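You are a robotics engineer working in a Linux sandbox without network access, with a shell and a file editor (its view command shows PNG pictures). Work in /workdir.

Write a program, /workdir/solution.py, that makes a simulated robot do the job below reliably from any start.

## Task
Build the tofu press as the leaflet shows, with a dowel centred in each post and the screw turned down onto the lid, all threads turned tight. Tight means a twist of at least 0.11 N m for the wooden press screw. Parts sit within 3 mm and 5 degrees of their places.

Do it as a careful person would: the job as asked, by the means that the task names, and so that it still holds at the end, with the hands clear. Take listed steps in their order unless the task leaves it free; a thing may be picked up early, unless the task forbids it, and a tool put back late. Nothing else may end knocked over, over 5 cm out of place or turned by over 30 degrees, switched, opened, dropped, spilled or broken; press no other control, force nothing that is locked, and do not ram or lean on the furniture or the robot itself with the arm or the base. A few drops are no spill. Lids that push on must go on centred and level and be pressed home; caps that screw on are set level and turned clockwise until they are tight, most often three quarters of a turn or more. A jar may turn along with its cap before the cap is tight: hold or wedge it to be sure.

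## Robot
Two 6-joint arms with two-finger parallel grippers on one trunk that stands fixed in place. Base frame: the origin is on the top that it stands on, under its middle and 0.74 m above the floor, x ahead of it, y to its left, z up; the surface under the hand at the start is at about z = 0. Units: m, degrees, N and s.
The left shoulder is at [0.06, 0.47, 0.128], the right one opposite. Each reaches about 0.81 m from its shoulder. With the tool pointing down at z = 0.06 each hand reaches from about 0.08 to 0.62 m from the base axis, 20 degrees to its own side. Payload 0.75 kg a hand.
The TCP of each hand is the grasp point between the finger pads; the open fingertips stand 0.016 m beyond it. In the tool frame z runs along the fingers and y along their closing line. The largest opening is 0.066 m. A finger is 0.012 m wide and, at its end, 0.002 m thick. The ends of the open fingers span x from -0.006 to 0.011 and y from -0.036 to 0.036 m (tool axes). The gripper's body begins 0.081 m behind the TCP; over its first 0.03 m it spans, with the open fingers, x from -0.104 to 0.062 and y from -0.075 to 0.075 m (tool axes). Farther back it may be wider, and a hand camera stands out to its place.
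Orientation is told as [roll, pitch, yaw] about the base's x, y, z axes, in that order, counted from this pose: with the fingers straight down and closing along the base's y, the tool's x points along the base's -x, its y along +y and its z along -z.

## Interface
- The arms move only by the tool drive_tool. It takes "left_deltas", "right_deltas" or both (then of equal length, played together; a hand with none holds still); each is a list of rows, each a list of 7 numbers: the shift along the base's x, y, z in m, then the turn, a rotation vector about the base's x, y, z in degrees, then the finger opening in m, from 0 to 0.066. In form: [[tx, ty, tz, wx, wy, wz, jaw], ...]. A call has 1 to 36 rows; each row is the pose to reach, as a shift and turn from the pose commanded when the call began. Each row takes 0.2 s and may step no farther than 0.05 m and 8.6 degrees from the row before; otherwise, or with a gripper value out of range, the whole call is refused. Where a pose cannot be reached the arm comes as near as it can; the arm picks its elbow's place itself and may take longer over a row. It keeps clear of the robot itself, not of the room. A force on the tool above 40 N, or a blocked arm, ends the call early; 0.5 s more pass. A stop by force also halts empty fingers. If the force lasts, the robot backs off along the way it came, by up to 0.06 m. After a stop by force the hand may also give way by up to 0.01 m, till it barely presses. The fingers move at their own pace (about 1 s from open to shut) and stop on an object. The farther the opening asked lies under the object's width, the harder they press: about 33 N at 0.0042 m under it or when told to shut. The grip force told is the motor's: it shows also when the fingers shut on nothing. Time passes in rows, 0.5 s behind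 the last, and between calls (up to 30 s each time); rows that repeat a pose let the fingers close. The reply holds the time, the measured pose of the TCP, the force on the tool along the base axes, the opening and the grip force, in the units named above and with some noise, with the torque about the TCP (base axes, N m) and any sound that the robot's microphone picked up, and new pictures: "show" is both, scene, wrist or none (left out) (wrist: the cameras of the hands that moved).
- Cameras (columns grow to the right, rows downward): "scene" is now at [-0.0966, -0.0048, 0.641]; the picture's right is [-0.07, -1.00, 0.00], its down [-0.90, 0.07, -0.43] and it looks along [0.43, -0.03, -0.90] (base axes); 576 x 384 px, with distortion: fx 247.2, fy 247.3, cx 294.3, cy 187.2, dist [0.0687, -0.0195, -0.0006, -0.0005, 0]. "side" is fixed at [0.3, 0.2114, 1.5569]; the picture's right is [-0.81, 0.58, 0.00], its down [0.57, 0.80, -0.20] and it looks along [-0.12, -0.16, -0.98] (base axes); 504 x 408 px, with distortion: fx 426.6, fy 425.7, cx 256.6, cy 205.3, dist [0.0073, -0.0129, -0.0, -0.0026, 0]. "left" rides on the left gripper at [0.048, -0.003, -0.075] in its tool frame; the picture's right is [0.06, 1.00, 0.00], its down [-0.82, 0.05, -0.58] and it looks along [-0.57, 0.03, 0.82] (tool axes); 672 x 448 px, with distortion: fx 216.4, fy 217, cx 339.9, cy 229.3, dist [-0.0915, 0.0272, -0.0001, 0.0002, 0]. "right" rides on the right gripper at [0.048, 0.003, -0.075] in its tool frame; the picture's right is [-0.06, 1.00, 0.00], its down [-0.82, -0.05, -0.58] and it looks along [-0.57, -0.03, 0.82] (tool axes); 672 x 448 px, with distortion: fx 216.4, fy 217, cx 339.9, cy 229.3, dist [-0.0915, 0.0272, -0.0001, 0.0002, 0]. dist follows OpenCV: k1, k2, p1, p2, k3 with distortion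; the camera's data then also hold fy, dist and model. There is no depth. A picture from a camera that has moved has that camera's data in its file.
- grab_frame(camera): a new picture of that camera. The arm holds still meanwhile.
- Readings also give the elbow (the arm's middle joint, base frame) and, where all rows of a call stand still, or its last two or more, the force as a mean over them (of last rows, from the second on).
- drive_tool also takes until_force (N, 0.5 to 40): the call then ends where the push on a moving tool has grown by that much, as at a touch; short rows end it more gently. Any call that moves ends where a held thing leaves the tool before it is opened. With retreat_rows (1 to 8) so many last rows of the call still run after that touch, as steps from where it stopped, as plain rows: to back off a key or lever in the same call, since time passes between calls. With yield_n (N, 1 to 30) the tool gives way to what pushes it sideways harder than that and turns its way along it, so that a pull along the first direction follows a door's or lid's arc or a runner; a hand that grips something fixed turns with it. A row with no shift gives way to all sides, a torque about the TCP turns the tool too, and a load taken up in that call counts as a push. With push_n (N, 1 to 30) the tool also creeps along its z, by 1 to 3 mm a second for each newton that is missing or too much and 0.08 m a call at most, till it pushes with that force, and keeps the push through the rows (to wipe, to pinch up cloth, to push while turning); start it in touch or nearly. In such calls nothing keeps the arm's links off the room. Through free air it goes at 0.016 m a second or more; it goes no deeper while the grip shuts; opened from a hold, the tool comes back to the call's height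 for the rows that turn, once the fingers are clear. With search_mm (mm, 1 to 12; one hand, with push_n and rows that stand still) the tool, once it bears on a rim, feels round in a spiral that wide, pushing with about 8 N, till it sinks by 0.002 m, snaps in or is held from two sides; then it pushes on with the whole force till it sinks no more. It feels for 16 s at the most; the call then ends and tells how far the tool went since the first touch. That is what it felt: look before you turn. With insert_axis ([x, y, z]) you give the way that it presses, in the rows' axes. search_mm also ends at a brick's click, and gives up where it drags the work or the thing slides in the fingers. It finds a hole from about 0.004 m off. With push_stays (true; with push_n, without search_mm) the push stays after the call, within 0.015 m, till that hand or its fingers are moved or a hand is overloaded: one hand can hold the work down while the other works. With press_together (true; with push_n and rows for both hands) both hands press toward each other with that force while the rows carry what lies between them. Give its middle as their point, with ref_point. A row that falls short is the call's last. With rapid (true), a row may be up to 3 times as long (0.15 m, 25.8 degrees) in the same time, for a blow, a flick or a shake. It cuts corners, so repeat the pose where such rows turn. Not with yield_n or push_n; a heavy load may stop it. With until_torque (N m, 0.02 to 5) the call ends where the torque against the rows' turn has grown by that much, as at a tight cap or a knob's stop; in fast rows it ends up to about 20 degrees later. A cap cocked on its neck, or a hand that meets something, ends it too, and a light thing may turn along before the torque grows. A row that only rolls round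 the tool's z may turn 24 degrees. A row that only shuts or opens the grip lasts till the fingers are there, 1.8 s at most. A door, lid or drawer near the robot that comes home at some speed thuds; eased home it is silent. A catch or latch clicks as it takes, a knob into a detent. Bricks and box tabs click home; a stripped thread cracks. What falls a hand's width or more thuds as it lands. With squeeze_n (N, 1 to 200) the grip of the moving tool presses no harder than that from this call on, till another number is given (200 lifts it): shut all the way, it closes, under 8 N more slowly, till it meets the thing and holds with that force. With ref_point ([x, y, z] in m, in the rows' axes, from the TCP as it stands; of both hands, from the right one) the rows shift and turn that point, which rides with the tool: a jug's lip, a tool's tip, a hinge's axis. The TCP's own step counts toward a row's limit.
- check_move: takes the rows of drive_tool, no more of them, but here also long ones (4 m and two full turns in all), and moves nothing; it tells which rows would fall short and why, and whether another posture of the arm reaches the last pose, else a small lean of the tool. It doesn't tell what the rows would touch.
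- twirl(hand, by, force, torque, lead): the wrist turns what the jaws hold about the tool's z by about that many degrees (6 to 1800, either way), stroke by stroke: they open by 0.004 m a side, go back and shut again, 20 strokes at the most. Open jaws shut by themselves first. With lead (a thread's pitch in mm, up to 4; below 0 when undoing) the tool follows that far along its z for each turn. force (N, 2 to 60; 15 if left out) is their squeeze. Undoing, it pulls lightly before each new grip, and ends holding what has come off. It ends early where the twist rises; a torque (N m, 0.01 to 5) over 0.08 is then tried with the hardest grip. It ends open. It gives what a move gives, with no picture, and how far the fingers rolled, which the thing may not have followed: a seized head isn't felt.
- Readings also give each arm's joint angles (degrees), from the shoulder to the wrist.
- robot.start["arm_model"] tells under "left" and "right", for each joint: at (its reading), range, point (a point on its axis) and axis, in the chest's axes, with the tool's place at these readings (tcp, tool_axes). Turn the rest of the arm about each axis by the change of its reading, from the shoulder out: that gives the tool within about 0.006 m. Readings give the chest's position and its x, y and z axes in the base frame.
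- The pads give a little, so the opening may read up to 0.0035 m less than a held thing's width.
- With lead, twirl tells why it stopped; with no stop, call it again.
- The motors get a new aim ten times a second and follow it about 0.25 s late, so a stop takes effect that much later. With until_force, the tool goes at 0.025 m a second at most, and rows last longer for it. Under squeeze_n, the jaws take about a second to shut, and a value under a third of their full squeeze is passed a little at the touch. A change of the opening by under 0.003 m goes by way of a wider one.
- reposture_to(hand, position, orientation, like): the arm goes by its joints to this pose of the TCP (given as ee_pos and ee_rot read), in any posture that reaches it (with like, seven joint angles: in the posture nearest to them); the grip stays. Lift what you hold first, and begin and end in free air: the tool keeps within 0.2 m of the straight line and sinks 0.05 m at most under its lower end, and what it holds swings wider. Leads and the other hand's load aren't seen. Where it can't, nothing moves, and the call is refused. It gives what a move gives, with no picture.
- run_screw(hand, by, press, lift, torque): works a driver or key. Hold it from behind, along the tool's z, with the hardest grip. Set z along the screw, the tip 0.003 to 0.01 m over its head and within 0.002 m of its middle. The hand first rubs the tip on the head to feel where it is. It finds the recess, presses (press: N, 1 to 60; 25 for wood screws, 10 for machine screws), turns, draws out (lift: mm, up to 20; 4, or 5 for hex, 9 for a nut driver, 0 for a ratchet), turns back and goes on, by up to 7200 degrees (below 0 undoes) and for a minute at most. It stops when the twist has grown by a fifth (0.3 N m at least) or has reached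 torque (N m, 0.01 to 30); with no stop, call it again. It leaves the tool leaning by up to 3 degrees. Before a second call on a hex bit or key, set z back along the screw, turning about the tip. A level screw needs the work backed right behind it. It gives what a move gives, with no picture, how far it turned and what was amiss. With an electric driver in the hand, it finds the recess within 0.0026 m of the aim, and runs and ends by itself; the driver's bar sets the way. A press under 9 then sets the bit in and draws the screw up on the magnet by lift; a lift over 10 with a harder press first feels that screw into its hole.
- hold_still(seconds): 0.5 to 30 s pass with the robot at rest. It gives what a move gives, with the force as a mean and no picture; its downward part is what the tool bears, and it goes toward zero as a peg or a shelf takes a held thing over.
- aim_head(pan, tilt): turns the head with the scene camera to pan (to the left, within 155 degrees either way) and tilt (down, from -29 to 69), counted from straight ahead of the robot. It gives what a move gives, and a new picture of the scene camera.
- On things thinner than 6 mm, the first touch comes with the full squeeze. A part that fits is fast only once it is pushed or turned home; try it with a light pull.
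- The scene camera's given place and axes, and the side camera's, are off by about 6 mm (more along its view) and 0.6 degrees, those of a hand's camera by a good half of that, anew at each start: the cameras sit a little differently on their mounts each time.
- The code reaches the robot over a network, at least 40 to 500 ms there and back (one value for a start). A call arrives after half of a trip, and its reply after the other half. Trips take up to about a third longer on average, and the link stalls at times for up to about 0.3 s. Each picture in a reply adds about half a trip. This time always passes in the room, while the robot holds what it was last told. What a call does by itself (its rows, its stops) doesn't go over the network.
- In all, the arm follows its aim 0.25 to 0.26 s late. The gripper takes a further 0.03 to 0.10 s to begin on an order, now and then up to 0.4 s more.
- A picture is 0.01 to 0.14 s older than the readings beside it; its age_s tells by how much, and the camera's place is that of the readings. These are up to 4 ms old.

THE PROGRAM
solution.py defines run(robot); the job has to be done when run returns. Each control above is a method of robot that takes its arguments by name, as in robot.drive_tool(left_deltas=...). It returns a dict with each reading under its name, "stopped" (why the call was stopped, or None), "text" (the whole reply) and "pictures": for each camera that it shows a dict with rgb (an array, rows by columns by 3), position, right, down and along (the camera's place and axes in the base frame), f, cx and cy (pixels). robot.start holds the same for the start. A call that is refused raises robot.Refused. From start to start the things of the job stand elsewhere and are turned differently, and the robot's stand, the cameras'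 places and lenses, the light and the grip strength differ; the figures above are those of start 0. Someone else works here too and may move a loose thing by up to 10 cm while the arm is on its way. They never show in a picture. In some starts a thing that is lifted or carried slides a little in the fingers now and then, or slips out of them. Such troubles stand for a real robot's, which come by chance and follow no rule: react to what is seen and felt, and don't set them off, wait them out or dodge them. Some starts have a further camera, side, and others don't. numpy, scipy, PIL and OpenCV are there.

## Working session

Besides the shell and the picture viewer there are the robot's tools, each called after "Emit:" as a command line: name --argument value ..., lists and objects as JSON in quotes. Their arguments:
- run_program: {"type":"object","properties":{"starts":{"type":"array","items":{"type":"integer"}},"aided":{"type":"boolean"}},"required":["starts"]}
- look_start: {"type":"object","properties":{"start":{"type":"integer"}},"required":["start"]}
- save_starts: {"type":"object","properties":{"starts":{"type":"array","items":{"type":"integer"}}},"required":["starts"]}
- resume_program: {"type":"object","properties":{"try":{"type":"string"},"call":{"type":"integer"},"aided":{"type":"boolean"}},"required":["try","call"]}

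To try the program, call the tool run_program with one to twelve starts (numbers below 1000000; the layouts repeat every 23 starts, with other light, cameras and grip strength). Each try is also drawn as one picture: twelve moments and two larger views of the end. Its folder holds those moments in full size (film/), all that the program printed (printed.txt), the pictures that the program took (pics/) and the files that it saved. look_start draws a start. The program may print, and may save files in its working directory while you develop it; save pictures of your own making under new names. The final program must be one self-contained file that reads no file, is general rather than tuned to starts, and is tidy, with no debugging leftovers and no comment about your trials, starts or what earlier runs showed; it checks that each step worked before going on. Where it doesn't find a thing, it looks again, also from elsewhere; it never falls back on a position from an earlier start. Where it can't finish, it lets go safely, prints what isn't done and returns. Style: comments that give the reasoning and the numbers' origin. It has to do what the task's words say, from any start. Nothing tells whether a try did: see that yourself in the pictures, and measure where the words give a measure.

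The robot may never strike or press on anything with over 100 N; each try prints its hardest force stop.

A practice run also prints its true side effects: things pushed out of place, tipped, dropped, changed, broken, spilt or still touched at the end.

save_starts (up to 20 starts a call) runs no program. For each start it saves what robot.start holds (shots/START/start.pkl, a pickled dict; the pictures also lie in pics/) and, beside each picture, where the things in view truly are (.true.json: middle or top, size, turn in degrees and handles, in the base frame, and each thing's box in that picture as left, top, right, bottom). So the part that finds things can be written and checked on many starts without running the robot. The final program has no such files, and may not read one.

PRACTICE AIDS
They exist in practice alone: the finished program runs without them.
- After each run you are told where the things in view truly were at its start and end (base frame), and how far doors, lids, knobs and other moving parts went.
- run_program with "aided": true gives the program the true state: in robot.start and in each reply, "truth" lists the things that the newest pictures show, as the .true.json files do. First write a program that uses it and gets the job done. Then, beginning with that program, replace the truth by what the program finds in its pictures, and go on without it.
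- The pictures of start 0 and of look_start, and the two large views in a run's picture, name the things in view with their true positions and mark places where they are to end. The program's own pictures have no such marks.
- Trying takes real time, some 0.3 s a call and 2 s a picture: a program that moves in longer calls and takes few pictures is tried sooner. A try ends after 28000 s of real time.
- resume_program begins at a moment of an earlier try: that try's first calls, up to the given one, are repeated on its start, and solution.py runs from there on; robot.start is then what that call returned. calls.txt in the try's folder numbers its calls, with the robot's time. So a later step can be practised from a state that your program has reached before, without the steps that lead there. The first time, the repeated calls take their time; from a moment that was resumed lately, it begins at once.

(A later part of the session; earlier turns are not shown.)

```bash
cd /workdir; cat dev/p1_geom.py dev/p2_parts.py
```

```text
import copy
import itertools
import math

import cv2
import numpy as np
from scipy import ndimage
from scipy.spatial import cKDTree
from scipy.spatial.transform import Rotation

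cv2.setNumThreads(1)
DEG = math.pi / 180
X, Y, Z = np.eye(3)


# ---------------------------------------------------------------- poses
# A pose is a 4 x 4 matrix; a twist is [shift, rotation vector] in m and rad.

def turn(vector):
    return cv2.Rodrigues(np.asarray(vector, float))[0]


def turn_of(matrix):
    return Rotation.from_matrix(matrix).as_rotvec()


def pose(place=(0, 0, 0), rot=(0, 0, 0)):
    """A pose from a place and either a rotation vector or a rotation matrix."""
    out = np.eye(4)
    out[:3, :3] = turn(rot) if np.ndim(rot) == 1 else rot
    out[:3, 3] = place
    return out


def inv(T):
    return pose(-T[:3, :3].T @ T[:3, 3], T[:3, :3].T)


def apply(T, points):
    return np.asarray(points, float) @ T[:3, :3].T + T[:3, 3]


def shifted(T, shift):
    return pose(T[:3, 3] + shift, T[:3, :3])


def nudged(T, twist):
    """T shifted, and turned about its own origin, along the outer frame's axes."""
    return pose(T[:3, 3] + twist[:3], turn(twist[3:]) @ T[:3, :3])


def gap(A, B):
    """The twist that nudges B onto A."""
    return np.r_[A[:3, 3] - B[:3, 3], turn_of(A[:3, :3] @ B[:3, :3].T)]


def skew(v):
    return np.array([[0, -v[2], v[1]], [v[2], 0, -v[0]], [-v[1], v[0], 0]])


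def norm(v):
    return float(np.linalg.norm(v))


def unit(v):
    return np.asarray(v, float) / (norm(v) + 1e-12)


def yaw_of(T):
    return math.atan2(T[1, 0], T[0, 0])


def spread(mm, degrees):
    """Six standard deviations from millimetres and degrees (one value or three each)."""
    return np.r_[np.broadcast_to(mm, 3) * 1e-3, np.broadcast_to(degrees, 3) * DEG]


# ---------------------------------------------------------------- shapes

def rectangle(half_u, half_v, u=0.0, v=0.0):
    return [(u - half_u, v - half_v), (u + half_u, v - half_v), (u + half_u, v + half_v), (u - half_u, v + half_v)]


def circle(radius, u=0.0, v=0.0, corners=20):
    return [(u + radius * math.cos(a), v + radius * math.sin(a)) for a in np.arange(corners) * 2 * math.pi / corners]


def mirrored(half):
    """A closed outline from its right half, given from bottom to top."""
    return list(half) + [(-u, v) for u, v in half[::-1]]


class Shape:
    """A part as the cameras see it (points on its edges) and as a solid (boxes). Given in mm, kept in m."""

    SPACING = 3.5
    # How far a round part stands out from its boxes, in m.
    ROUND = 0.0
    PLANES = {"z": np.eye(3), "y": np.array([X, Z, -Y]), "x": np.array([Y, Z, X])}

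    def __init__(self):
        self.lines, self.solids = [], []

    def outline(self, corners, axis, level, side, hole=False):
        """The rim of a face that looks along +axis or -axis (side); the corners run anticlockwise."""
        frame = self.PLANES[axis]
        for a, b in zip(corners, corners[1:] + corners[:1]):
            out = unit([b[1] - a[1], a[0] - b[0], 0]) * (-1 if hole else 1)
            face = np.array([0, 0, side]) @ frame
            self.lines.append((np.r_[a, level] @ frame, np.r_[b, level] @ frame, face,
                               face if hole else out @ frame, False))

    def walls(self, corners, axis, low, high, hole=False, smooth=False):
        """The upright edges of a prism. On a round one only those that make its silhouette count."""
        frame = self.PLANES[axis]
        for a, b, c in zip(corners[-1:] + corners[:-1], corners, corners[1:] + corners[:1]):
            n1, n2 = (unit([q[1] - p[1], p[0] - q[0], 0]) @ frame * (-1 if hole else 1) for p, q in ((a, b), (b, c)))
            self.lines.append((np.r_[b, low] @ frame, np.r_[b, high] @ frame, n1, n2, smooth or n1 @ n2 > 0.9))

    def prism(self, corners, axis, low, high, smooth=False):
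        self.outline(corners, axis, high, 1)
        self.outline(corners, axis, low, -1)
        self.walls(corners, axis, low, high, smooth=smooth)

    def box(self, x, y, z, colour):
        self.solids.append((x, y, z, colour))

    def finish(self, *stances):
        """Stances are the turns from upright, in degrees about x and y, in which the part can also lie."""
        self.stances = [np.array([*tip, 0]) * DEG for tip in ((0, 0),) + stances]
        rows = []
        for a, b, n1, n2, smooth in self.lines:
            count = max(1, round(norm(b - a) / self.SPACING))
            rows += [np.r_[(a + (b - a) * (k + 0.5) / count) * 1e-3, unit(b - a), n1, n2, smooth] for k in range(count)]
        rows = np.array(rows)
        self.points, self.tangents, self.normal_a, self.normal_b = (rows[:, k:k + 3] for k in (0, 3, 6, 9))
        self.smooth, self.size = rows[:, 12] > 0, np.abs(self.points).max(0)
        spans = np.array([s[:3] for s in self.solids], float) * 1e-3
        self.centres, self.halves = spans.mean(2), np.abs(spans[..., 1] - spans[..., 0]) / 2
        # Points on the edges and faces that stand for the part when it is carried past other things.
        faces = [centre + half * spot for centre, half in zip(self.centres, self.halves)
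                 for spot in itertools.product(*(np.linspace(-1, 1, 2 + int(h / 0.008)) for h in np.minimum(half, 0.15)))
                 if np.abs(spot).max() == 1]
        skin = np.vstack([self.points, faces])
        self.skin = skin[np.unique(np.rint(skin / 0.009), axis=0, return_index=True)[1]]
        self.low, self.high = (self.centres - self.halves).min(0), (self.centres + self.halves).max(0)
        self.bulk = np.average(self.centres, axis=0, weights=self.halves.prod(1))
        self.colours = np.array([s[3] for s in self.solids])
        return self


# ---------------------------------------------------------------- the parts
# Sizes in mm, measured in close pictures of the parts. Each origin is the middle of the part's bounding box,
# and z is up when the part sits in the finished press.

PALE, YELLOW, RED, BROWN, BLUE, TABLE, PAPER, UNKNOWN = range(8)


def base_shape():
    s = Shape()
    end = [(130, -85), (130, -15), (126.5, -11.5), (98.6, -11.5), (98.6, 11.5), (126.5, 11.5), (130, 15), (130, 85)]
    s.prism(end + [(-u, -v) for u, v in end], "z", 2.2, 20)
    s.box((-98.6, 98.6), (-14, 14), (2.2, 20), PALE)
    for k in (-1, 1):
        s.outline(rectangle(80.75, 5.7, 0, k * 45.05), "z", 20, 1, hole=True)
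        runner = rectangle(127, 12, 0, k * 68)
        s.outline(runner, "z", -20, -1)
        s.walls(runner, "z", -20, 2.2)
        s.box((-127, 127), (k * 56, k * 80), (-20, 2.2), BROWN)
        s.box((-130, 130), (k * 13, k * 85), (2.2, 20), PALE)
    for u, v in itertools.product(range(-40, 41, 20), (-24, 0, 24)):
        s.outline(circle(2.2, u, v, 8), "z", 20, 1, hole=True)
    return s.finish()


def long_shape():
    s = Shape()
    s.prism(mirrored([(78, -30), (80, -28), (80, 30), (65.7, 30), (65.7, 2.2), (54.3, 2.2), (54.3, 30)]), "y", -5, 5)
    s.box((-80, 80), (-5, 5), (-29.5, 2.2), YELLOW)
    s.box((-54.3, 54.3), (-5, 5), (1, 30), YELLOW)
    for k in (-1, 1):
        s.box((k * 65.7, k * 80), (-5, 5), (1, 30), YELLOW)
        for u, v in itertools.product((-36, -12, 12, 36), (-12, 8)):
            s.outline(circle(1.8, u, v, 8), "y", k * 5, k, hole=True)
    return s.finish((90, 0), (-90, 0), (180, 0))


def short_shape():
    s = Shape()
    s.prism(mirrored([(37.3, -27.5), (39.3, -24), (39.3, 0.4), (50.7, 0.4), (50.7, -24), (52.7, -27.5), (65, -27.5),
                      (65, 27.5)]), "y", -5, 5)
    s.box((-65, 65), (-5, 5), (0.4, 27.5), RED)
    s.box((-39.3, 39.3), (-5, 5), (-27, 1.4), RED)
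    for k in (-1, 1):
        s.box((k * 50.7, k * 65), (-5, 5), (-27, 1.4), RED)
        for u, v in itertools.product((-22, 0, 22), (-14.5, 5.5)):
            s.outline(circle(1.8, u, v, 8), "y", k * 5, k, hole=True)
    return s.finish((90, 0), (-90, 0), (180, 0))


def lid_shape():
    s = Shape()
    s.prism(mirrored([(51.5, -38.5), (53.5, -36.5), (53.5, 36.5), (51.5, 38.5)]), "z", -37.5, -25.5)
    s.prism(rectangle(19.7, 17.3), "z", -25.5, 37.5)
    s.box((-52.5, 52.5), (-37.5, 37.5), (-37.5, -25.5), YELLOW)
    s.box((-19.7, 19.7), (-17.3, 17.3), (-25.5, 37.5), PALE)
    for u, v in itertools.product((-38, 38), (-22, 0, 22)):
        s.outline(circle(1.8, u, v, 8), "z", -25.5, 1, hole=True)
    return s.finish((90, 0), (-90, 0), (0, 90), (0, -90), (180, 0))


def post_shape():
    s = Shape()
    s.prism(mirrored([(20, -82), (20, -69), (11, -66.5), (11, -48.2), (20, -48.2), (20, 32), (10, 32), (10, 78.5),
                      (8, 82)]), "x", -13, 13)
    for k in (-1, 1):
        s.outline(circle(6.5, 0, 59.5, 16), "y", k * 10, k, hole=True)
    for half, low, high in ((20, -82, -69), (11, -70, -47), (20, -48.2, 32), (10, 31, 81)):
        s.box((-13, 13), (-half, half), (low, high), PALE)
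    return s.finish((90, 0), (-90, 0), (0, 90), (0, -90), (60, 0), (-60, 0), (0, 60), (0, -60))


def beam_shape():
    s = Shape()
    corner = [(134 + 6 * math.sin(a), -16 - 6 * math.cos(a)) for a in np.arange(5) * math.pi / 8]
    s.prism(mirrored(corner + [(u, -v) for u, v in corner[::-1]]), "z", -15, 5, smooth=True)
    for k in (-1, 1):
        s.outline(rectangle(13.75, 10.75, k * 112.1), "z", 5, 1, hole=True)
        s.outline(rectangle(13.75, 10.75, k * 112.1), "z", -15, -1, hole=True)
    s.outline(circle(12.6, corners=24), "z", -15, -1, hole=True)
    s.prism(circle(22, corners=32), "z", 5, 13, smooth=True)
    s.outline(circle(12.6, corners=24), "z", 15, 1, hole=True)
    s.box((-138, 138), (-22, 22), (-15, 5), RED)
    s.box((-15, 15), (-15, 15), (5, 11), PALE)
    return s.finish((90, 0), (-90, 0), (180, 0))


def dowel_shape():
    s = Shape()
    s.ROUND = 0.002
    s.walls(circle(6), "y", -35.5, 35.5, smooth=True)
    for k in (-1, 1):
        s.outline(circle(4.7, corners=12), "y", k * 37, k)
    s.box((-4.2, 4.2), (-36, 36), (-4.2, 4.2), BROWN)
    return s.finish()


def screw_shape():
    s = Shape()
    s.ROUND = 0.007
    angles = np.arange(36) * 10 * DEG
    radii = 20.7 + 1.3 * np.cos(6 * angles)
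    s.prism(list(zip(radii * np.cos(angles), radii * np.sin(angles))), "z", 17, 36, smooth=True)
    s.outline(circle(11.6), "z", -39, -1)
    s.walls(circle(11.6), "z", -39, 17, smooth=True)
    s.box((-14, 14), (-14, 14), (17, 39), PALE)
    s.box((-7.5, 7.5), (-7.5, 7.5), (-39, 17), PALE)
    return s.finish((80, 0), (-80, 0), (180, 0))


def leaflet_shape():
    """An A3 sheet that leans back by 30 degrees on a stand; the origin is under the middle of its lower edge."""
    s = Shape()
    corners = [np.array(corner) for corner in ((0, -210, 6.5), (0, 210, 6.5), (148, 210, 264), (148, -210, 264))]
    s.lines = [(a, b, unit([-0.87, 0, 0.5]), unit([0.87, 0, -0.5]), False) for a, b in zip(corners, np.roll(corners, 1, 0))]
    s.box((0, 195), (-210, 210), (0, 5), PAPER)
    for step in np.arange(20) / 20:
        s.box((148 * step + 1, 148 * step + 12), (-210, 210), (258 * step, 258 * step + 13), PAPER)
    return s.finish()


def block_shape(*boxes):
    """Something that is only kept clear of, not looked for."""
    s = Shape()
    s.outline(rectangle(1, 1), "z", 0, 1)
    for box in boxes:
        s.box(*box, BLUE)
    return s.finish()


def rack_board_shape():
    """The left board with its four racks; the origin is on its top, and x points to the robot's right."""
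    return block_shape(((-150, 150), (-130, 130), (-10, 0)),
                       *(((-103, -22), (y - 12, y + 12), (0, 14)) for y in (-90, -30, 30, 90)))


def cradle_board_shape():
    """The right board with two ribs, four cradles, a round socket and two square ones."""
    return block_shape(((-150, 150), (-130, 130), (-10, 0)), ((-104, -66), (66, 104), (0, 26)),
                       *(((x - 4, x + 4), (-122, -78), (0, 13)) for x in (-70, 70)),
                       *(((x - 13, x + 13), (y - 4, y + 4), (0, 17)) for x in (-100, -30) for y in (-37, 8)),
                       *(((x - 21, x + 21), (60, 114), (0, 14)) for x in (38, 118)))


def room_shape():
    """In the robot's frame: the wall on its left, its trunk with the trunk's foot, and the arms' feet."""
    return block_shape(((-400, 900), (610, 700), (0, 900)), ((-150, 25), (-25, 25), (0, 900)), ((-50, 50), (-50, 50), (0, 70)),
                       *(((-100, 160), (y - 100, y + 100), (0, 15)) for y in (-470, 470)),
                       *(((-100, 130), (y - 70, y + 70), (0, 80)) for y in (-470, 470)),
                       *(((-100, 105), (y - 55, y + 55), (0, 150)) for y in (-470, 470)))


# Corners of one finger in the tool's frame, y counted from the pad outwards, triangulated from the hand's pictures.
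FINGER = dict(tip=(8.48, 0.3, 15.54), back=(-1.53, 0.05, 14.67), root=(-25.06, 6.61, -50.88), strut=(6.82, 3.91, -24.91),
              knee=(10.54, 6.06, -44.21), heel=(18.31, 6.98, -52.25), foot=(14.9, 7.48, -56.32),
              sole=(-4.88, 7.23, -56.45), flank=(16.55, 20.27, -25.95))
FINGER_EDGES = ("tip", "back"), ("back", "root"), ("strut", "knee"), ("knee", "heel"), ("foot", "sole"), ("tip", "flank")
# Two hulls that cover a finger and its carriage in the picture.
FINGER_HULLS = (list(FINGER.values()) + [(20, 27, -37), (-30, 8, -62)],
                [(20, 27, -37), (22, 50, -40), (20, 80, -47), (-5, 75, -65), (-30, 8, -62), (20, 6, -66)])


def fingers_shape(opening):
    s = Shape()
    s.SPACING = 1.2
    for k in (-1, 1):
        face = unit([0.5, -0.3 * k, -0.8])
        for edge in FINGER_EDGES:
            a, b = ((np.array(FINGER[name]) + [0, 500 * opening, 0]) * [1, k, 1] for name in edge)
            s.lines.append((a, b, face, -face, False))
    s.box((0, 1), (0, 1), (0, 1), BROWN)
    return s.finish()
```

```bash
cd /workdir; cat dev/p3_fit.py dev/p4_arm.py
```

```text
# ---------------------------------------------------------------- fitting shapes to pictures

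class Body:
    """Something with a pose that a fit may change: a part, a pair of fingers or a camera."""

    def __init__(self, T, shape=None):
        self.T, self.shape = T, shape

    def nudge(self, change):
        self.T = nudged(self.T, change)


class View(Body):
    """A picture with its camera; the pose's axes are the picture's right, its down and its line of sight."""

    def __init__(self, picture):
        axes = np.array([picture["right"], picture["down"], picture["along"]], float).T
        super().__init__(pose(picture["position"], Rotation.from_matrix(axes).as_matrix()))
        self.rgb = np.ascontiguousarray(picture["rgb"][..., :3])
        self.focal = np.array([picture["f"], picture.get("fy", picture["f"])], float)
        self.centre = np.array([picture["cx"], picture["cy"]], float)
        self.dist = np.asarray(picture.get("dist", np.zeros(5)), float)
        self.size = np.array(self.rgb.shape[1::-1])
        self.hidden, self.screens = np.zeros(self.rgb.shape[:2], bool), []

    def project(self, points, slopes=False):
        """Pixels of points in the room and whether they are in the picture; also d(pixel)/d(point) if asked."""
        local = (points - self.T[:3, 3]) @ self.T[:3, :3]
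        depth = np.maximum(local[..., 2], 1e-3)
        x, y = local[..., 0] / depth, local[..., 1] / depth
        k1, k2, p1, p2, k3 = self.dist
        # The lens polynomial folds back far outside the picture, so it is held constant there.
        r2 = np.minimum(x * x + y * y, 4.0 if k2 > 0 else 2.2)
        gain = 1 + r2 * (k1 + r2 * (k2 + r2 * k3))
        pixels = np.stack([x * gain + 2 * p1 * x * y + p2 * (r2 + 2 * x * x),
                           y * gain + 2 * p2 * x * y + p1 * (r2 + 2 * y * y)], -1) * self.focal + self.centre
        inside = (local[..., 2] > 0.015) & (pixels > 3).all(-1) & (pixels < self.size - 4).all(-1)
        if not slopes:
            return pixels, inside
        rise = 2 * (k1 + 2 * k2 * r2)
        a, b, c = gain + rise * x * x, rise * x * y, gain + rise * y * y
        slope = np.stack([np.stack([a, b, -a * x - b * y], -1), np.stack([b, c, -b * x - c * y], -1)], -2)
        return pixels, inside, slope * self.focal[:, None] / depth[..., None, None] @ self.T[:3, :3].T

    def rays(self, pixels):
        matrix = np.array([[self.focal[0], 0, self.centre[0]], [0, self.focal[1], self.centre[1]], [0, 0, 1]])
        flat = cv2.undistortPoints(np.asarray(pixels, float).reshape(-1, 1, 2), matrix, self.dist)[:, 0]
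        return np.c_[flat, np.ones(len(flat))] @ self.T[:3, :3].T

    def at(self, layer, pixels):
        """A per-pixel layer read at the nearest pixels."""
        u, v = (np.clip(pixels[..., k] + 0.5, 0, self.size[k] - 1).astype(int) for k in (0, 1))
        return layer[v, u]

    def sees(self, points, owner, bodies, margin=0.0012):
        """Which of the owner's points are in the picture with no other solid before them."""
        pixels, seen = self.project(points)
        seen &= ~self.at(self.hidden, pixels)
        for body in [*bodies, *self.screens]:
            index = np.flatnonzero(seen)
            if len(index):
                seen[index] = ~blocked(self.T[:3, 3], points[index], body, -0.0004 if body is owner else margin)
        return seen


def blocked(eye, points, body, margin):
    """Which lines from the eye to the points pass through the body's boxes, grown by the margin."""
    start = (apply(inv(body.T), eye) - body.shape.centres).astype(np.float32)
    way = ((points - eye) @ body.T[:3, :3]).astype(np.float32)
    half = (body.shape.halves + margin).astype(np.float32)
    enter, leave = 0.0, 1.0
    for k in range(3):
        rate = 1 / (way[:, k, None] + 1e-9)
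        t1, t2 = (-half[:, k] - start[:, k]) * rate, (half[:, k] - start[:, k]) * rate
        enter, leave = np.maximum(enter, np.minimum(t1, t2)), np.minimum(leave, np.maximum(t1, t2))
    return (enter < leave).any(1)


class Edges:
    """A body's edge points that one view should show, with the steps in colour found across each of them."""

    def __init__(self, view, body, bodies, reach):
        self.view, self.body = view, body
        shape, R = body.shape, body.T[:3, :3]
        sight = apply(inv(body.T), view.T[:3, 3]) - shape.points
        sight /= np.linalg.norm(sight, axis=1, keepdims=True)
        a, b = (sight * shape.normal_a).sum(1), (sight * shape.normal_b).sum(1)
        rim = a * b < 0
        index = np.flatnonzero(np.where(shape.smooth, rim, np.maximum(a, b) > 0.03))
        index = index[view.sees(apply(body.T, shape.points[index]), body, bodies)]
        pixels, _, slope = view.project(apply(body.T, shape.points[index]), True)
        along = (slope @ (shape.tangents[index] @ R.T)[..., None])[..., 0]
        length = np.linalg.norm(along, axis=1)
        along /= length[:, None] + 1e-9
        self.index, self.pixels, self.rim = index, pixels, rim[index]
        self.normals = along[:, ::-1] * [1, -1]
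        # Points closer than 3 px share their pixels and count for less.
        self.share = np.minimum(length * shape.SPACING * 1e-3 / 3, 1)
        if len(index) == 0:
            self.offsets = self.strength = np.zeros((0, 1))
            return
        steps = np.arange(-reach - 2, reach + 3)
        grid = (pixels[:, None] + steps[:, None] * self.normals[:, None]).astype(np.float32)
        profile = sum(cv2.remap(view.rgb, grid + (k * along[:, None]).astype(np.float32), None, cv2.INTER_LINEAR,
                                borderMode=cv2.BORDER_REPLICATE).astype(np.float32) for k in (-1.5, -0.5, 0.5, 1.5)) / 4
        step = (profile[:, 2:] - profile[:, :-2]) / 2
        grey = step.mean(2)
        # Grain and shade change mostly the brightness, so a change of hue weighs more.
        size = np.sqrt(grey ** 2 + 2 * ((step - grey[..., None]) ** 2).sum(2))
        left, mid, right = size[:, :-2], size[:, 1:-1], size[:, 2:]
        peak = (mid > left) & (mid >= right) & ~view.at(view.hidden, grid[:, 2:-2])
        self.offsets = steps[2:-2] + np.clip((left - right) / (2 * (left - 2 * mid + right) - 1e-6), -0.5, 0.5)
        # A step of 5 % of the brightness per pixel is a sure edge; grain and noise stay under half of that.
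        contrast = mid / (profile[:, 2:-2].mean(2) + 30) / 0.05
        self.strength = peak * contrast ** 3 / (1 + contrast ** 3)

    def match(self, blur):
        """Each point's distance in pixels to the steps near it, its weight, and the distance's slope in the room."""
        points = apply(self.body.T, self.body.shape.points[self.index])
        pixels, _, slope = self.view.project(points, True)
        apart = self.offsets - ((pixels - self.pixels) * self.normals).sum(1)[:, None]
        odds = self.strength * np.exp(-0.5 * (apart / blur) ** 2)
        total = odds.sum(1)
        return ((odds * apart).sum(1) / (total + 1e-9), self.share * total / (total + 0.15),
                (self.normals[:, None] @ slope)[:, 0], points)

    def information(self, origin):
        """How much these points would tell of a twist about the origin, were they all found to within a pixel."""
        _, _, slope, points = self.match(1)
        slope = np.c_[slope, np.cross(points - origin, slope)]
        return slope.T @ (self.share[:, None] * slope)

    def support(self, blur=0.9):
        """The share of the points that lie on an edge, and how many points there are."""
        count = self.share.sum()
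        return (self.match(blur)[1].sum() * 1.15 / count if count else 0.0), count


class Tie:
    """A belief that a body has the pose T in another's frame (None: the room), with deviations along that frame."""

    def __init__(self, body, parent, T, deviations):
        self.body, self.parent, self.T = body, parent, T
        self.weight = np.diag(1 / deviations ** 2) if np.ndim(deviations) == 1 else np.linalg.inv(deviations)

    def miss(self):
        frame = np.eye(4) if self.parent is None else self.parent.T
        own = np.kron(np.eye(2), frame[:3, :3].T)
        other = -own
        other[:3, 3:] = frame[:3, :3].T @ skew(self.body.T[:3, 3] - frame[:3, 3])
        return gap(inv(frame) @ self.body.T, self.T), [(self.body, own), (self.parent, other)]


class Fit:
    """Moves the tied bodies and cameras until the bodies' edges lie on the pictures' edges (Gauss-Newton).

    The search across each edge narrows from round to round; `others` only hide things.
    """

    def __init__(self, views, bodies, ties, others=(), reaches=(8, 4, 2)):
        self.ties, self.free = ties, list(dict.fromkeys(tie.body for tie in ties))
        self.slot = {body: slice(6 * k, 6 * k + 6) for k, body in enumerate(self.free)}
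        solids = list(bodies) + list(others)
        for reach in reaches:
            self.edges = [Edges(view, body, solids, reach) for view in views for body in bodies
                          if view in self.slot or body in self.slot]
            self.edges = [edges for edges in self.edges if len(edges.index)]
            for blur in reach * np.array([0.6, 0.45, 0.35, 0.35]):
                self.step(max(blur, 0.8))

    def step(self, blur):
        size = 6 * len(self.free)
        normal, pull = np.zeros((size, size)), np.zeros(size)

        def add(terms, weigh, wanted):
            terms = [(self.slot[body], slope) for body, slope in terms if body in self.slot]
            for rows, slope in terms:
                weighted = weigh(slope).T
                pull[rows] += weighted @ wanted
                for columns, other in terms:
                    normal[rows, columns] += weighted @ other

        for edges in self.edges:
            apart, weight, slope, points = edges.match(blur)
            # Neighbouring points err alike, hence a deviation well above a single step's.
            weight = weight[:, None] / (0.6 + 0.5 * blur) ** 2
            add([(body, sign * np.c_[slope, np.cross(points - body.T[:3, 3], slope)])
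                 for body, sign in ((edges.body, 1), (edges.view, -1))], lambda s: weight * s, apart)
        for tie in self.ties:
            miss, terms = tie.miss()
            add(terms, lambda s: tie.weight @ s, -miss)
        self.covariance = np.linalg.inv(normal)
        change = self.covariance @ pull
        for body in self.free:
            body.nudge(change[self.slot[body]])

    def support(self, body=None, view=None):
        pairs = [edges.support() for edges in self.edges if body in (None, edges.body) and view in (None, edges.view)]
        count = sum(n for _, n in pairs)
        return sum(share * n for share, n in pairs) / max(count, 1e-9), count

    def weakest(self, body):
        """The support for the body's place along the direction in which it has the least: a part slid along
        its length keeps its long edges on the picture's, but not its ends."""
        found, wanted = 1e-3 * np.eye(3), 1e-3 * np.eye(3)
        for edges in self.edges:
            if body in (None, edges.body):
                _, weight, slope, _ = edges.match(0.9)
                slope /= np.linalg.norm(slope, axis=1, keepdims=True)
                found += 1.15 * slope.T @ (weight[:, None] * slope)
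                wanted += slope.T @ (edges.share[:, None] * slope)
        return float(np.linalg.eigvals(np.linalg.solve(wanted, found)).real.min())

    def quality(self, body=None):
        """From 0 to 1: how well a body's edges lie on the pictures', marked down where only few are in sight."""
        support, count = self.support(body)
        return (support + self.weakest(body)) / 2 * count / (count + 10) if count else 0.0

    def doubt(self, body, parent=None):
        """The covariance of a body's pose in another's frame."""
        slope = np.zeros((6, len(self.covariance)))
        for each, part in Tie(body, parent, np.eye(4), np.ones(6)).miss()[1]:
            if each in self.slot:
                slope[:, self.slot[each]] = part
        return slope @ self.covariance @ slope.T


# ---------------------------------------------------------------- the arms

# Link lengths and the bend of the upper arm, worked out from robot.start["arm_model"].
UPPER, FORE, WRIST, CRANK = 0.30594, 0.3, 0.1997, math.atan2(0.06, 0.3)
FLANGE = np.array([[0, 0, 1.0], [0, 1, 0], [-1, 0, 0]])
DOWN = np.diag([-1.0, 1, -1])
# The joint ranges, less room for the friction lead; the wrist stays bent, away from its singular pose.
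LOWEST = np.array([-150, -75, 28, -150, 12, -168]) * DEG
HIGHEST = np.array([150, 65, 168, 150, 121, 168]) * DEG
OPEN = 0.066


def spin(axis, angles):
    """Rotation matrices about one of the base's axes, for an array of angles."""
    K, angles = skew(axis), np.asarray(angles)[..., None, None]
    return np.eye(3) + np.sin(angles) * K + (1 - np.cos(angles)) * (K @ K)


def forward(shoulder, q):
    """The tool's pose, the elbow and the wrist for joint angles (any leading dimensions)."""
    waist = spin(Z, q[..., 0])
    elbow = shoulder + UPPER * (waist @ spin(Y, q[..., 1] + CRANK))[..., 2]
    fore = waist @ spin(Y, q[..., 1] + q[..., 2] - math.pi / 2)
    wrist = elbow + FORE * fore[..., 0]
    T = np.zeros(q.shape[:-1] + (4, 4))
    T[..., :3, :3] = fore @ spin(X, q[..., 3]) @ spin(Y, q[..., 4]) @ spin(X, q[..., 5]) @ FLANGE
    T[..., :3, 3], T[..., 3, 3] = wrist + WRIST * T[..., :3, 2], 1
    return T, elbow, wrist


def inverse(shoulder, T):
    """The joint angles, elbow up. Beyond reach the arm comes out straight, which is outside the range above."""
    w = T[..., :3, 3] - WRIST * T[..., :3, 2] - shoulder
    d = np.linalg.norm(w, axis=-1)
    rise = np.arccos(np.clip((UPPER ** 2 + d * d - FORE ** 2) / (2 * UPPER * d), -1, 1))
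    bend = np.arccos(np.clip((d * d - UPPER ** 2 - FORE ** 2) / (2 * UPPER * FORE), -1, 1))
    waist = np.arctan2(w[..., 1], w[..., 0])
    lean = np.arctan2(np.hypot(w[..., 0], w[..., 1]), w[..., 2]) - rise - CRANK
    fore = spin(Z, waist) @ spin(Y, lean + bend + CRANK - math.pi / 2)
    M = np.swapaxes(fore, -1, -2) @ T[..., :3, :3] @ FLANGE.T
    return np.stack([waist, lean, bend + CRANK, np.arctan2(M[..., 1, 0], -M[..., 2, 0]),
                     np.arccos(np.clip(M[..., 0, 0], -1, 1)), np.arctan2(M[..., 0, 1], M[..., 0, 2])], -1)


def leeway(q):
    """How far the joint that is nearest to the end of its range is from it."""
    return np.minimum(q - LOWEST, HIGHEST - q).min(-1)


def moments(q):
    """The weight's moments about the joints in N m, with about 0.9 kg each in upper arm, forearm and hand."""
    q = q * [0, 1, 1, 1, 1, 1]
    T, elbow, wrist = forward(np.zeros(3), q)
    hand = 0.09 * T[..., :3, 2]
    fore = (wrist - elbow) / FORE
    twist = np.cross(hand, -Z)
    about_elbow = 1.5 * (wrist - elbow)[..., 0] + hand[..., 0]
    pitch_axis = np.cross(fore, hand) / (np.linalg.norm(np.cross(fore, hand), axis=-1, keepdims=True) + 1e-9)
    return 9 * np.stack([0 * about_elbow, about_elbow + 2.5 * elbow[..., 0], about_elbow, (twist * fore).sum(-1),
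                         (twist * pitch_axis).sum(-1), 0 * about_elbow], -1)


# How far the joints are from their readings: a fixed offset (degrees) and a sag (degrees per N m of weight).
OFFSET_SPREAD = np.array([1, 0.8, 0.8, 2.5, 2, 2.5]) * DEG
USUAL_SAG = np.array([0, -0.05, -0.02, -0.15, -0.2, 0]) * DEG
SAG_SPREAD = np.array([0.001, 0.06, 0.15, 0.4, 0.5, 0.001]) * DEG


class Numbers:
    """Six numbers that a fit may change, together with what is believed of them beforehand."""

    def __init__(self, usual, deviations):
        self.body, self.usual, self.values, self.weight = self, usual, usual.copy(), np.diag(1 / deviations ** 2)

    def nudge(self, change):
        self.values = self.values + change

    def miss(self):
        return self.values - self.usual, [(self, np.eye(6))]


class Trouble(Exception):
    """Something didn't go as planned."""


def eased(count):
    """Fractions of a move for its rows: it starts and ends at half speed, so the joints don't overshoot."""
    speeds = np.ones(count + 2)
    speeds[[0, -1]], speeds[-2] = 0.4, 0.7
    return np.cumsum(speeds) / speeds.sum()


def between(A, B, fractions):
    twist = gap(B, A)
    return np.array([nudged(A, twist * f) for f in fractions])


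class Arm:
    """One arm. Joint angles are the ones read at the motors; poses are where the tool truly is, as far as known."""

    # Friction holds each joint this far behind its command, whichever way it goes (measured, degrees).
    LAG = np.array([0.1, 0.35, 0.35, 0.18, 0.25, 0.25]) * DEG
    # Weight makes a joint rest this far below its command, per N m.
    DROOP = 0.13 * DEG

    def __init__(self, robot, name):
        self.robot, self.name, self.side = robot, name, 1 if name == "left" else -1
        self.shoulder = np.array([0.0598, 0.47 * self.side, 0.1281])
        self.offsets, self.sag = Numbers(np.zeros(6), OFFSET_SPREAD), Numbers(USUAL_SAG, SAG_SPREAD)
        self.jaw, self.held, self.grasp, self.view = OPEN, None, None, None
        self.white, self.bias = np.zeros(2), np.zeros(6)
        self.read(robot.start)
        self.command = self.aim = self.q
        self.mount = inv(forward(self.shoulder, self.q)[0]) @ View(robot.start["pictures"][name]).T

    def read(self, reply):
        rot = Rotation.from_euler("xyz", reply[self.name + "_ee_rot"], degrees=True).as_matrix() @ DOWN
        self.q = inverse(self.shoulder, pose(reply[self.name + "_ee_pos"], rot))
        self.width = reply[self.name + "_gripper_width"]
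        # The torque against a clockwise roll. Only the last joint's friction shows in it.
        self.twist = -rot[:, 2] @ reply[self.name + "_wrist_torque"]

    def true_joints(self, q):
        return q + self.offsets.values + self.sag.values * moments(q)

    def tool_at(self, q):
        return forward(self.shoulder, self.true_joints(q))[0]

    @property
    def tool(self):
        return self.tool_at(self.q)

    def joints_for(self, T):
        wanted = inverse(self.shoulder, T) - self.offsets.values
        return wanted - self.sag.values * moments(wanted - self.sag.values * moments(wanted))

    def look(self):
        self.view = HandView(self, self.robot.grab_frame(camera=self.name)["pictures"][self.name])
        return self.view

    def send(self, commands, **stops):
        """Drives through commanded joint angles, one row each, or more where a step is longer than a row may be."""
        rows = [self.command]
        for command in commands:
            last = rows[-1]
            step = gap(forward(self.shoulder, command)[0], forward(self.shoulder, last)[0])
            count = math.ceil(max(norm(step[:3]) / 0.044, norm(step[3:]) / (7.4 * DEG), 1))
            rows += [last + (command - last) * (k + 1) / count for k in range(count)]
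        # 22 rows can't add up to half a turn, beyond which a rotation vector would flip.
        for first in range(1, len(rows), 22):
            start, poses = forward(self.shoulder, self.command)[0], forward(self.shoulder, np.array(rows[first:first + 22]))[0]
            deltas = [[*(gap(T, start) / [1, 1, 1, DEG, DEG, DEG]).tolist(), float(self.jaw)] for T in poses]
            reply = self.robot.drive_tool(**{self.name + "_deltas": deltas}, **stops)
            self.read(reply)
            self.command = rows[first + len(poses) - 1]
            if reply["stopped"] or "out of reach" in reply["text"]:
                # The robot then takes where the tool is for its command.
                self.command = self.aim = self.q
                raise Trouble(f"the {self.name} hand stopped: {reply['stopped'] or 'out of reach'}")

    def follow(self, path, pressing=False, **stops):
        """Moves along joint angles, leading each joint by as much as its weight and friction hold it back.

        While pressing, the path goes on from where the last one aimed, not from where the work holds the hand.
        """
        before, commands = self.aim if pressing else self.q, []
        lead = self.command - before + self.DROOP * moments(before)
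        for q, load in zip(path, moments(path)):
            band = self.LAG + [0, 0.045 * DEG, 0, 0, 0, 0] * np.abs(load)
            way, most = np.sign(q - before) * (np.abs(q - before) > 0.03 * DEG), 1.3 * band + 0.25 * DEG
            # A joint that is already pulled harder keeps its lead, so that repeated tries add up.
            lead = np.where(way == 0, np.clip(lead, -most, most), way * np.clip(way * lead, 0.85 * band, most))
            before = np.where(way == 0, before, q)
            commands.append(q - self.DROOP * load + lead)
        self.aim = path[-1]
        self.send(commands, **stops)

    def path_to(self, T, pace=0.012, start=None):
        """Joint angles along a straight line, `pace` metres (and a degree for each 3 mm of that) apart."""
        start = self.tool if start is None else start
        twist = gap(T, start)
        count = int(max(norm(twist[:3]), norm(twist[3:]) * 0.17) / pace)
        return self.joints_for(between(start, T, eased(count) if count else [1.0]))

    def line(self, T, pace=0.012, pressing=False):
        path = self.path_to(T, pace, self.tool_at(self.aim) if pressing else None)
        if leeway(path).min() < -4 * DEG or np.abs(np.diff(np.vstack([self.q, path]), axis=0)).max() > 25 * DEG:
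            raise Trouble(f"the {self.name} arm can't go straight to where it should")
        self.follow(path, pressing)

    def home_in(self, T):
        """Goes to a pose again and again, since friction leaves each move a millimetre or two off."""
        for k in range(4):
            self.line(T, 0.006)
            miss = gap(T, self.tool)
            log("   home", mm(miss))  #DBG
            if norm(miss[:3]) + 0.05 * norm(miss[3:]) < 0.001 + 0.0003 * k:
                break

    def wind(self, by, pace, pitch, **stops):
        """Rolls the upright hand clockwise by `pace` a row, sinking along a thread's pitch."""
        start, angles = self.tool_at(self.aim), np.linspace(0, by, 1 + math.ceil(by / pace))[1:]
        poses = [shifted(start, -pitch * angle / (2 * math.pi) * Z) @ pose(rot=angle * Z) for angle in angles]
        if poses:
            self.follow(self.joints_for(np.array(poses)), True, **stops)

    def wound_back(self, poses):
        """Which of the poses leaves the last joint the most room to roll clockwise."""
        return int(np.argmin((self.joints_for(np.array(poses))[:, 5] - LOWEST[5] - 4 * DEG) % (2 * math.pi)))

    def swing(self, corners):
        """Goes by the joints through a few postures."""
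        path, last = [], self.q
        for q in corners:
            poses = self.tool_at(np.linspace(last, q, 8))
            steps = np.array([gap(B, A) for A, B in zip(poses, poses[1:])])
            count = np.maximum(np.linalg.norm(steps[:, :3], axis=1) / 0.034, np.linalg.norm(steps[:, 3:], axis=1) / (6 * DEG))
            path += list(last + (q - last) * eased(math.ceil(count.sum()))[:, None])
            last = q
        self.follow(np.array(path))

    def relax(self):
        """Takes the load off the joints, so that the hand doesn't jump when it lets go."""
        self.aim = self.q
        self.send([self.q - self.DROOP * moments(self.q)])

    def grip(self, opening):
        self.jaw = min(opening, OPEN)
        self.send([self.command] * 2)

    def resync(self):
        """Rows count from the commanded pose, which no reading tells; going to the pose just read makes it known."""
        T = forward(self.shoulder, self.q)[0]
        angles = Rotation.from_matrix(T[:3, :3] @ DOWN).as_euler("xyz", degrees=True)
        self.command = self.aim = self.q
        try:
            self.read(self.robot.reposture_to(hand=self.name, position=T[:3, 3].tolist(), orientation=angles.tolist()))
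        except self.robot.Refused:
            self.command = self.q - self.DROOP * moments(self.q)
```

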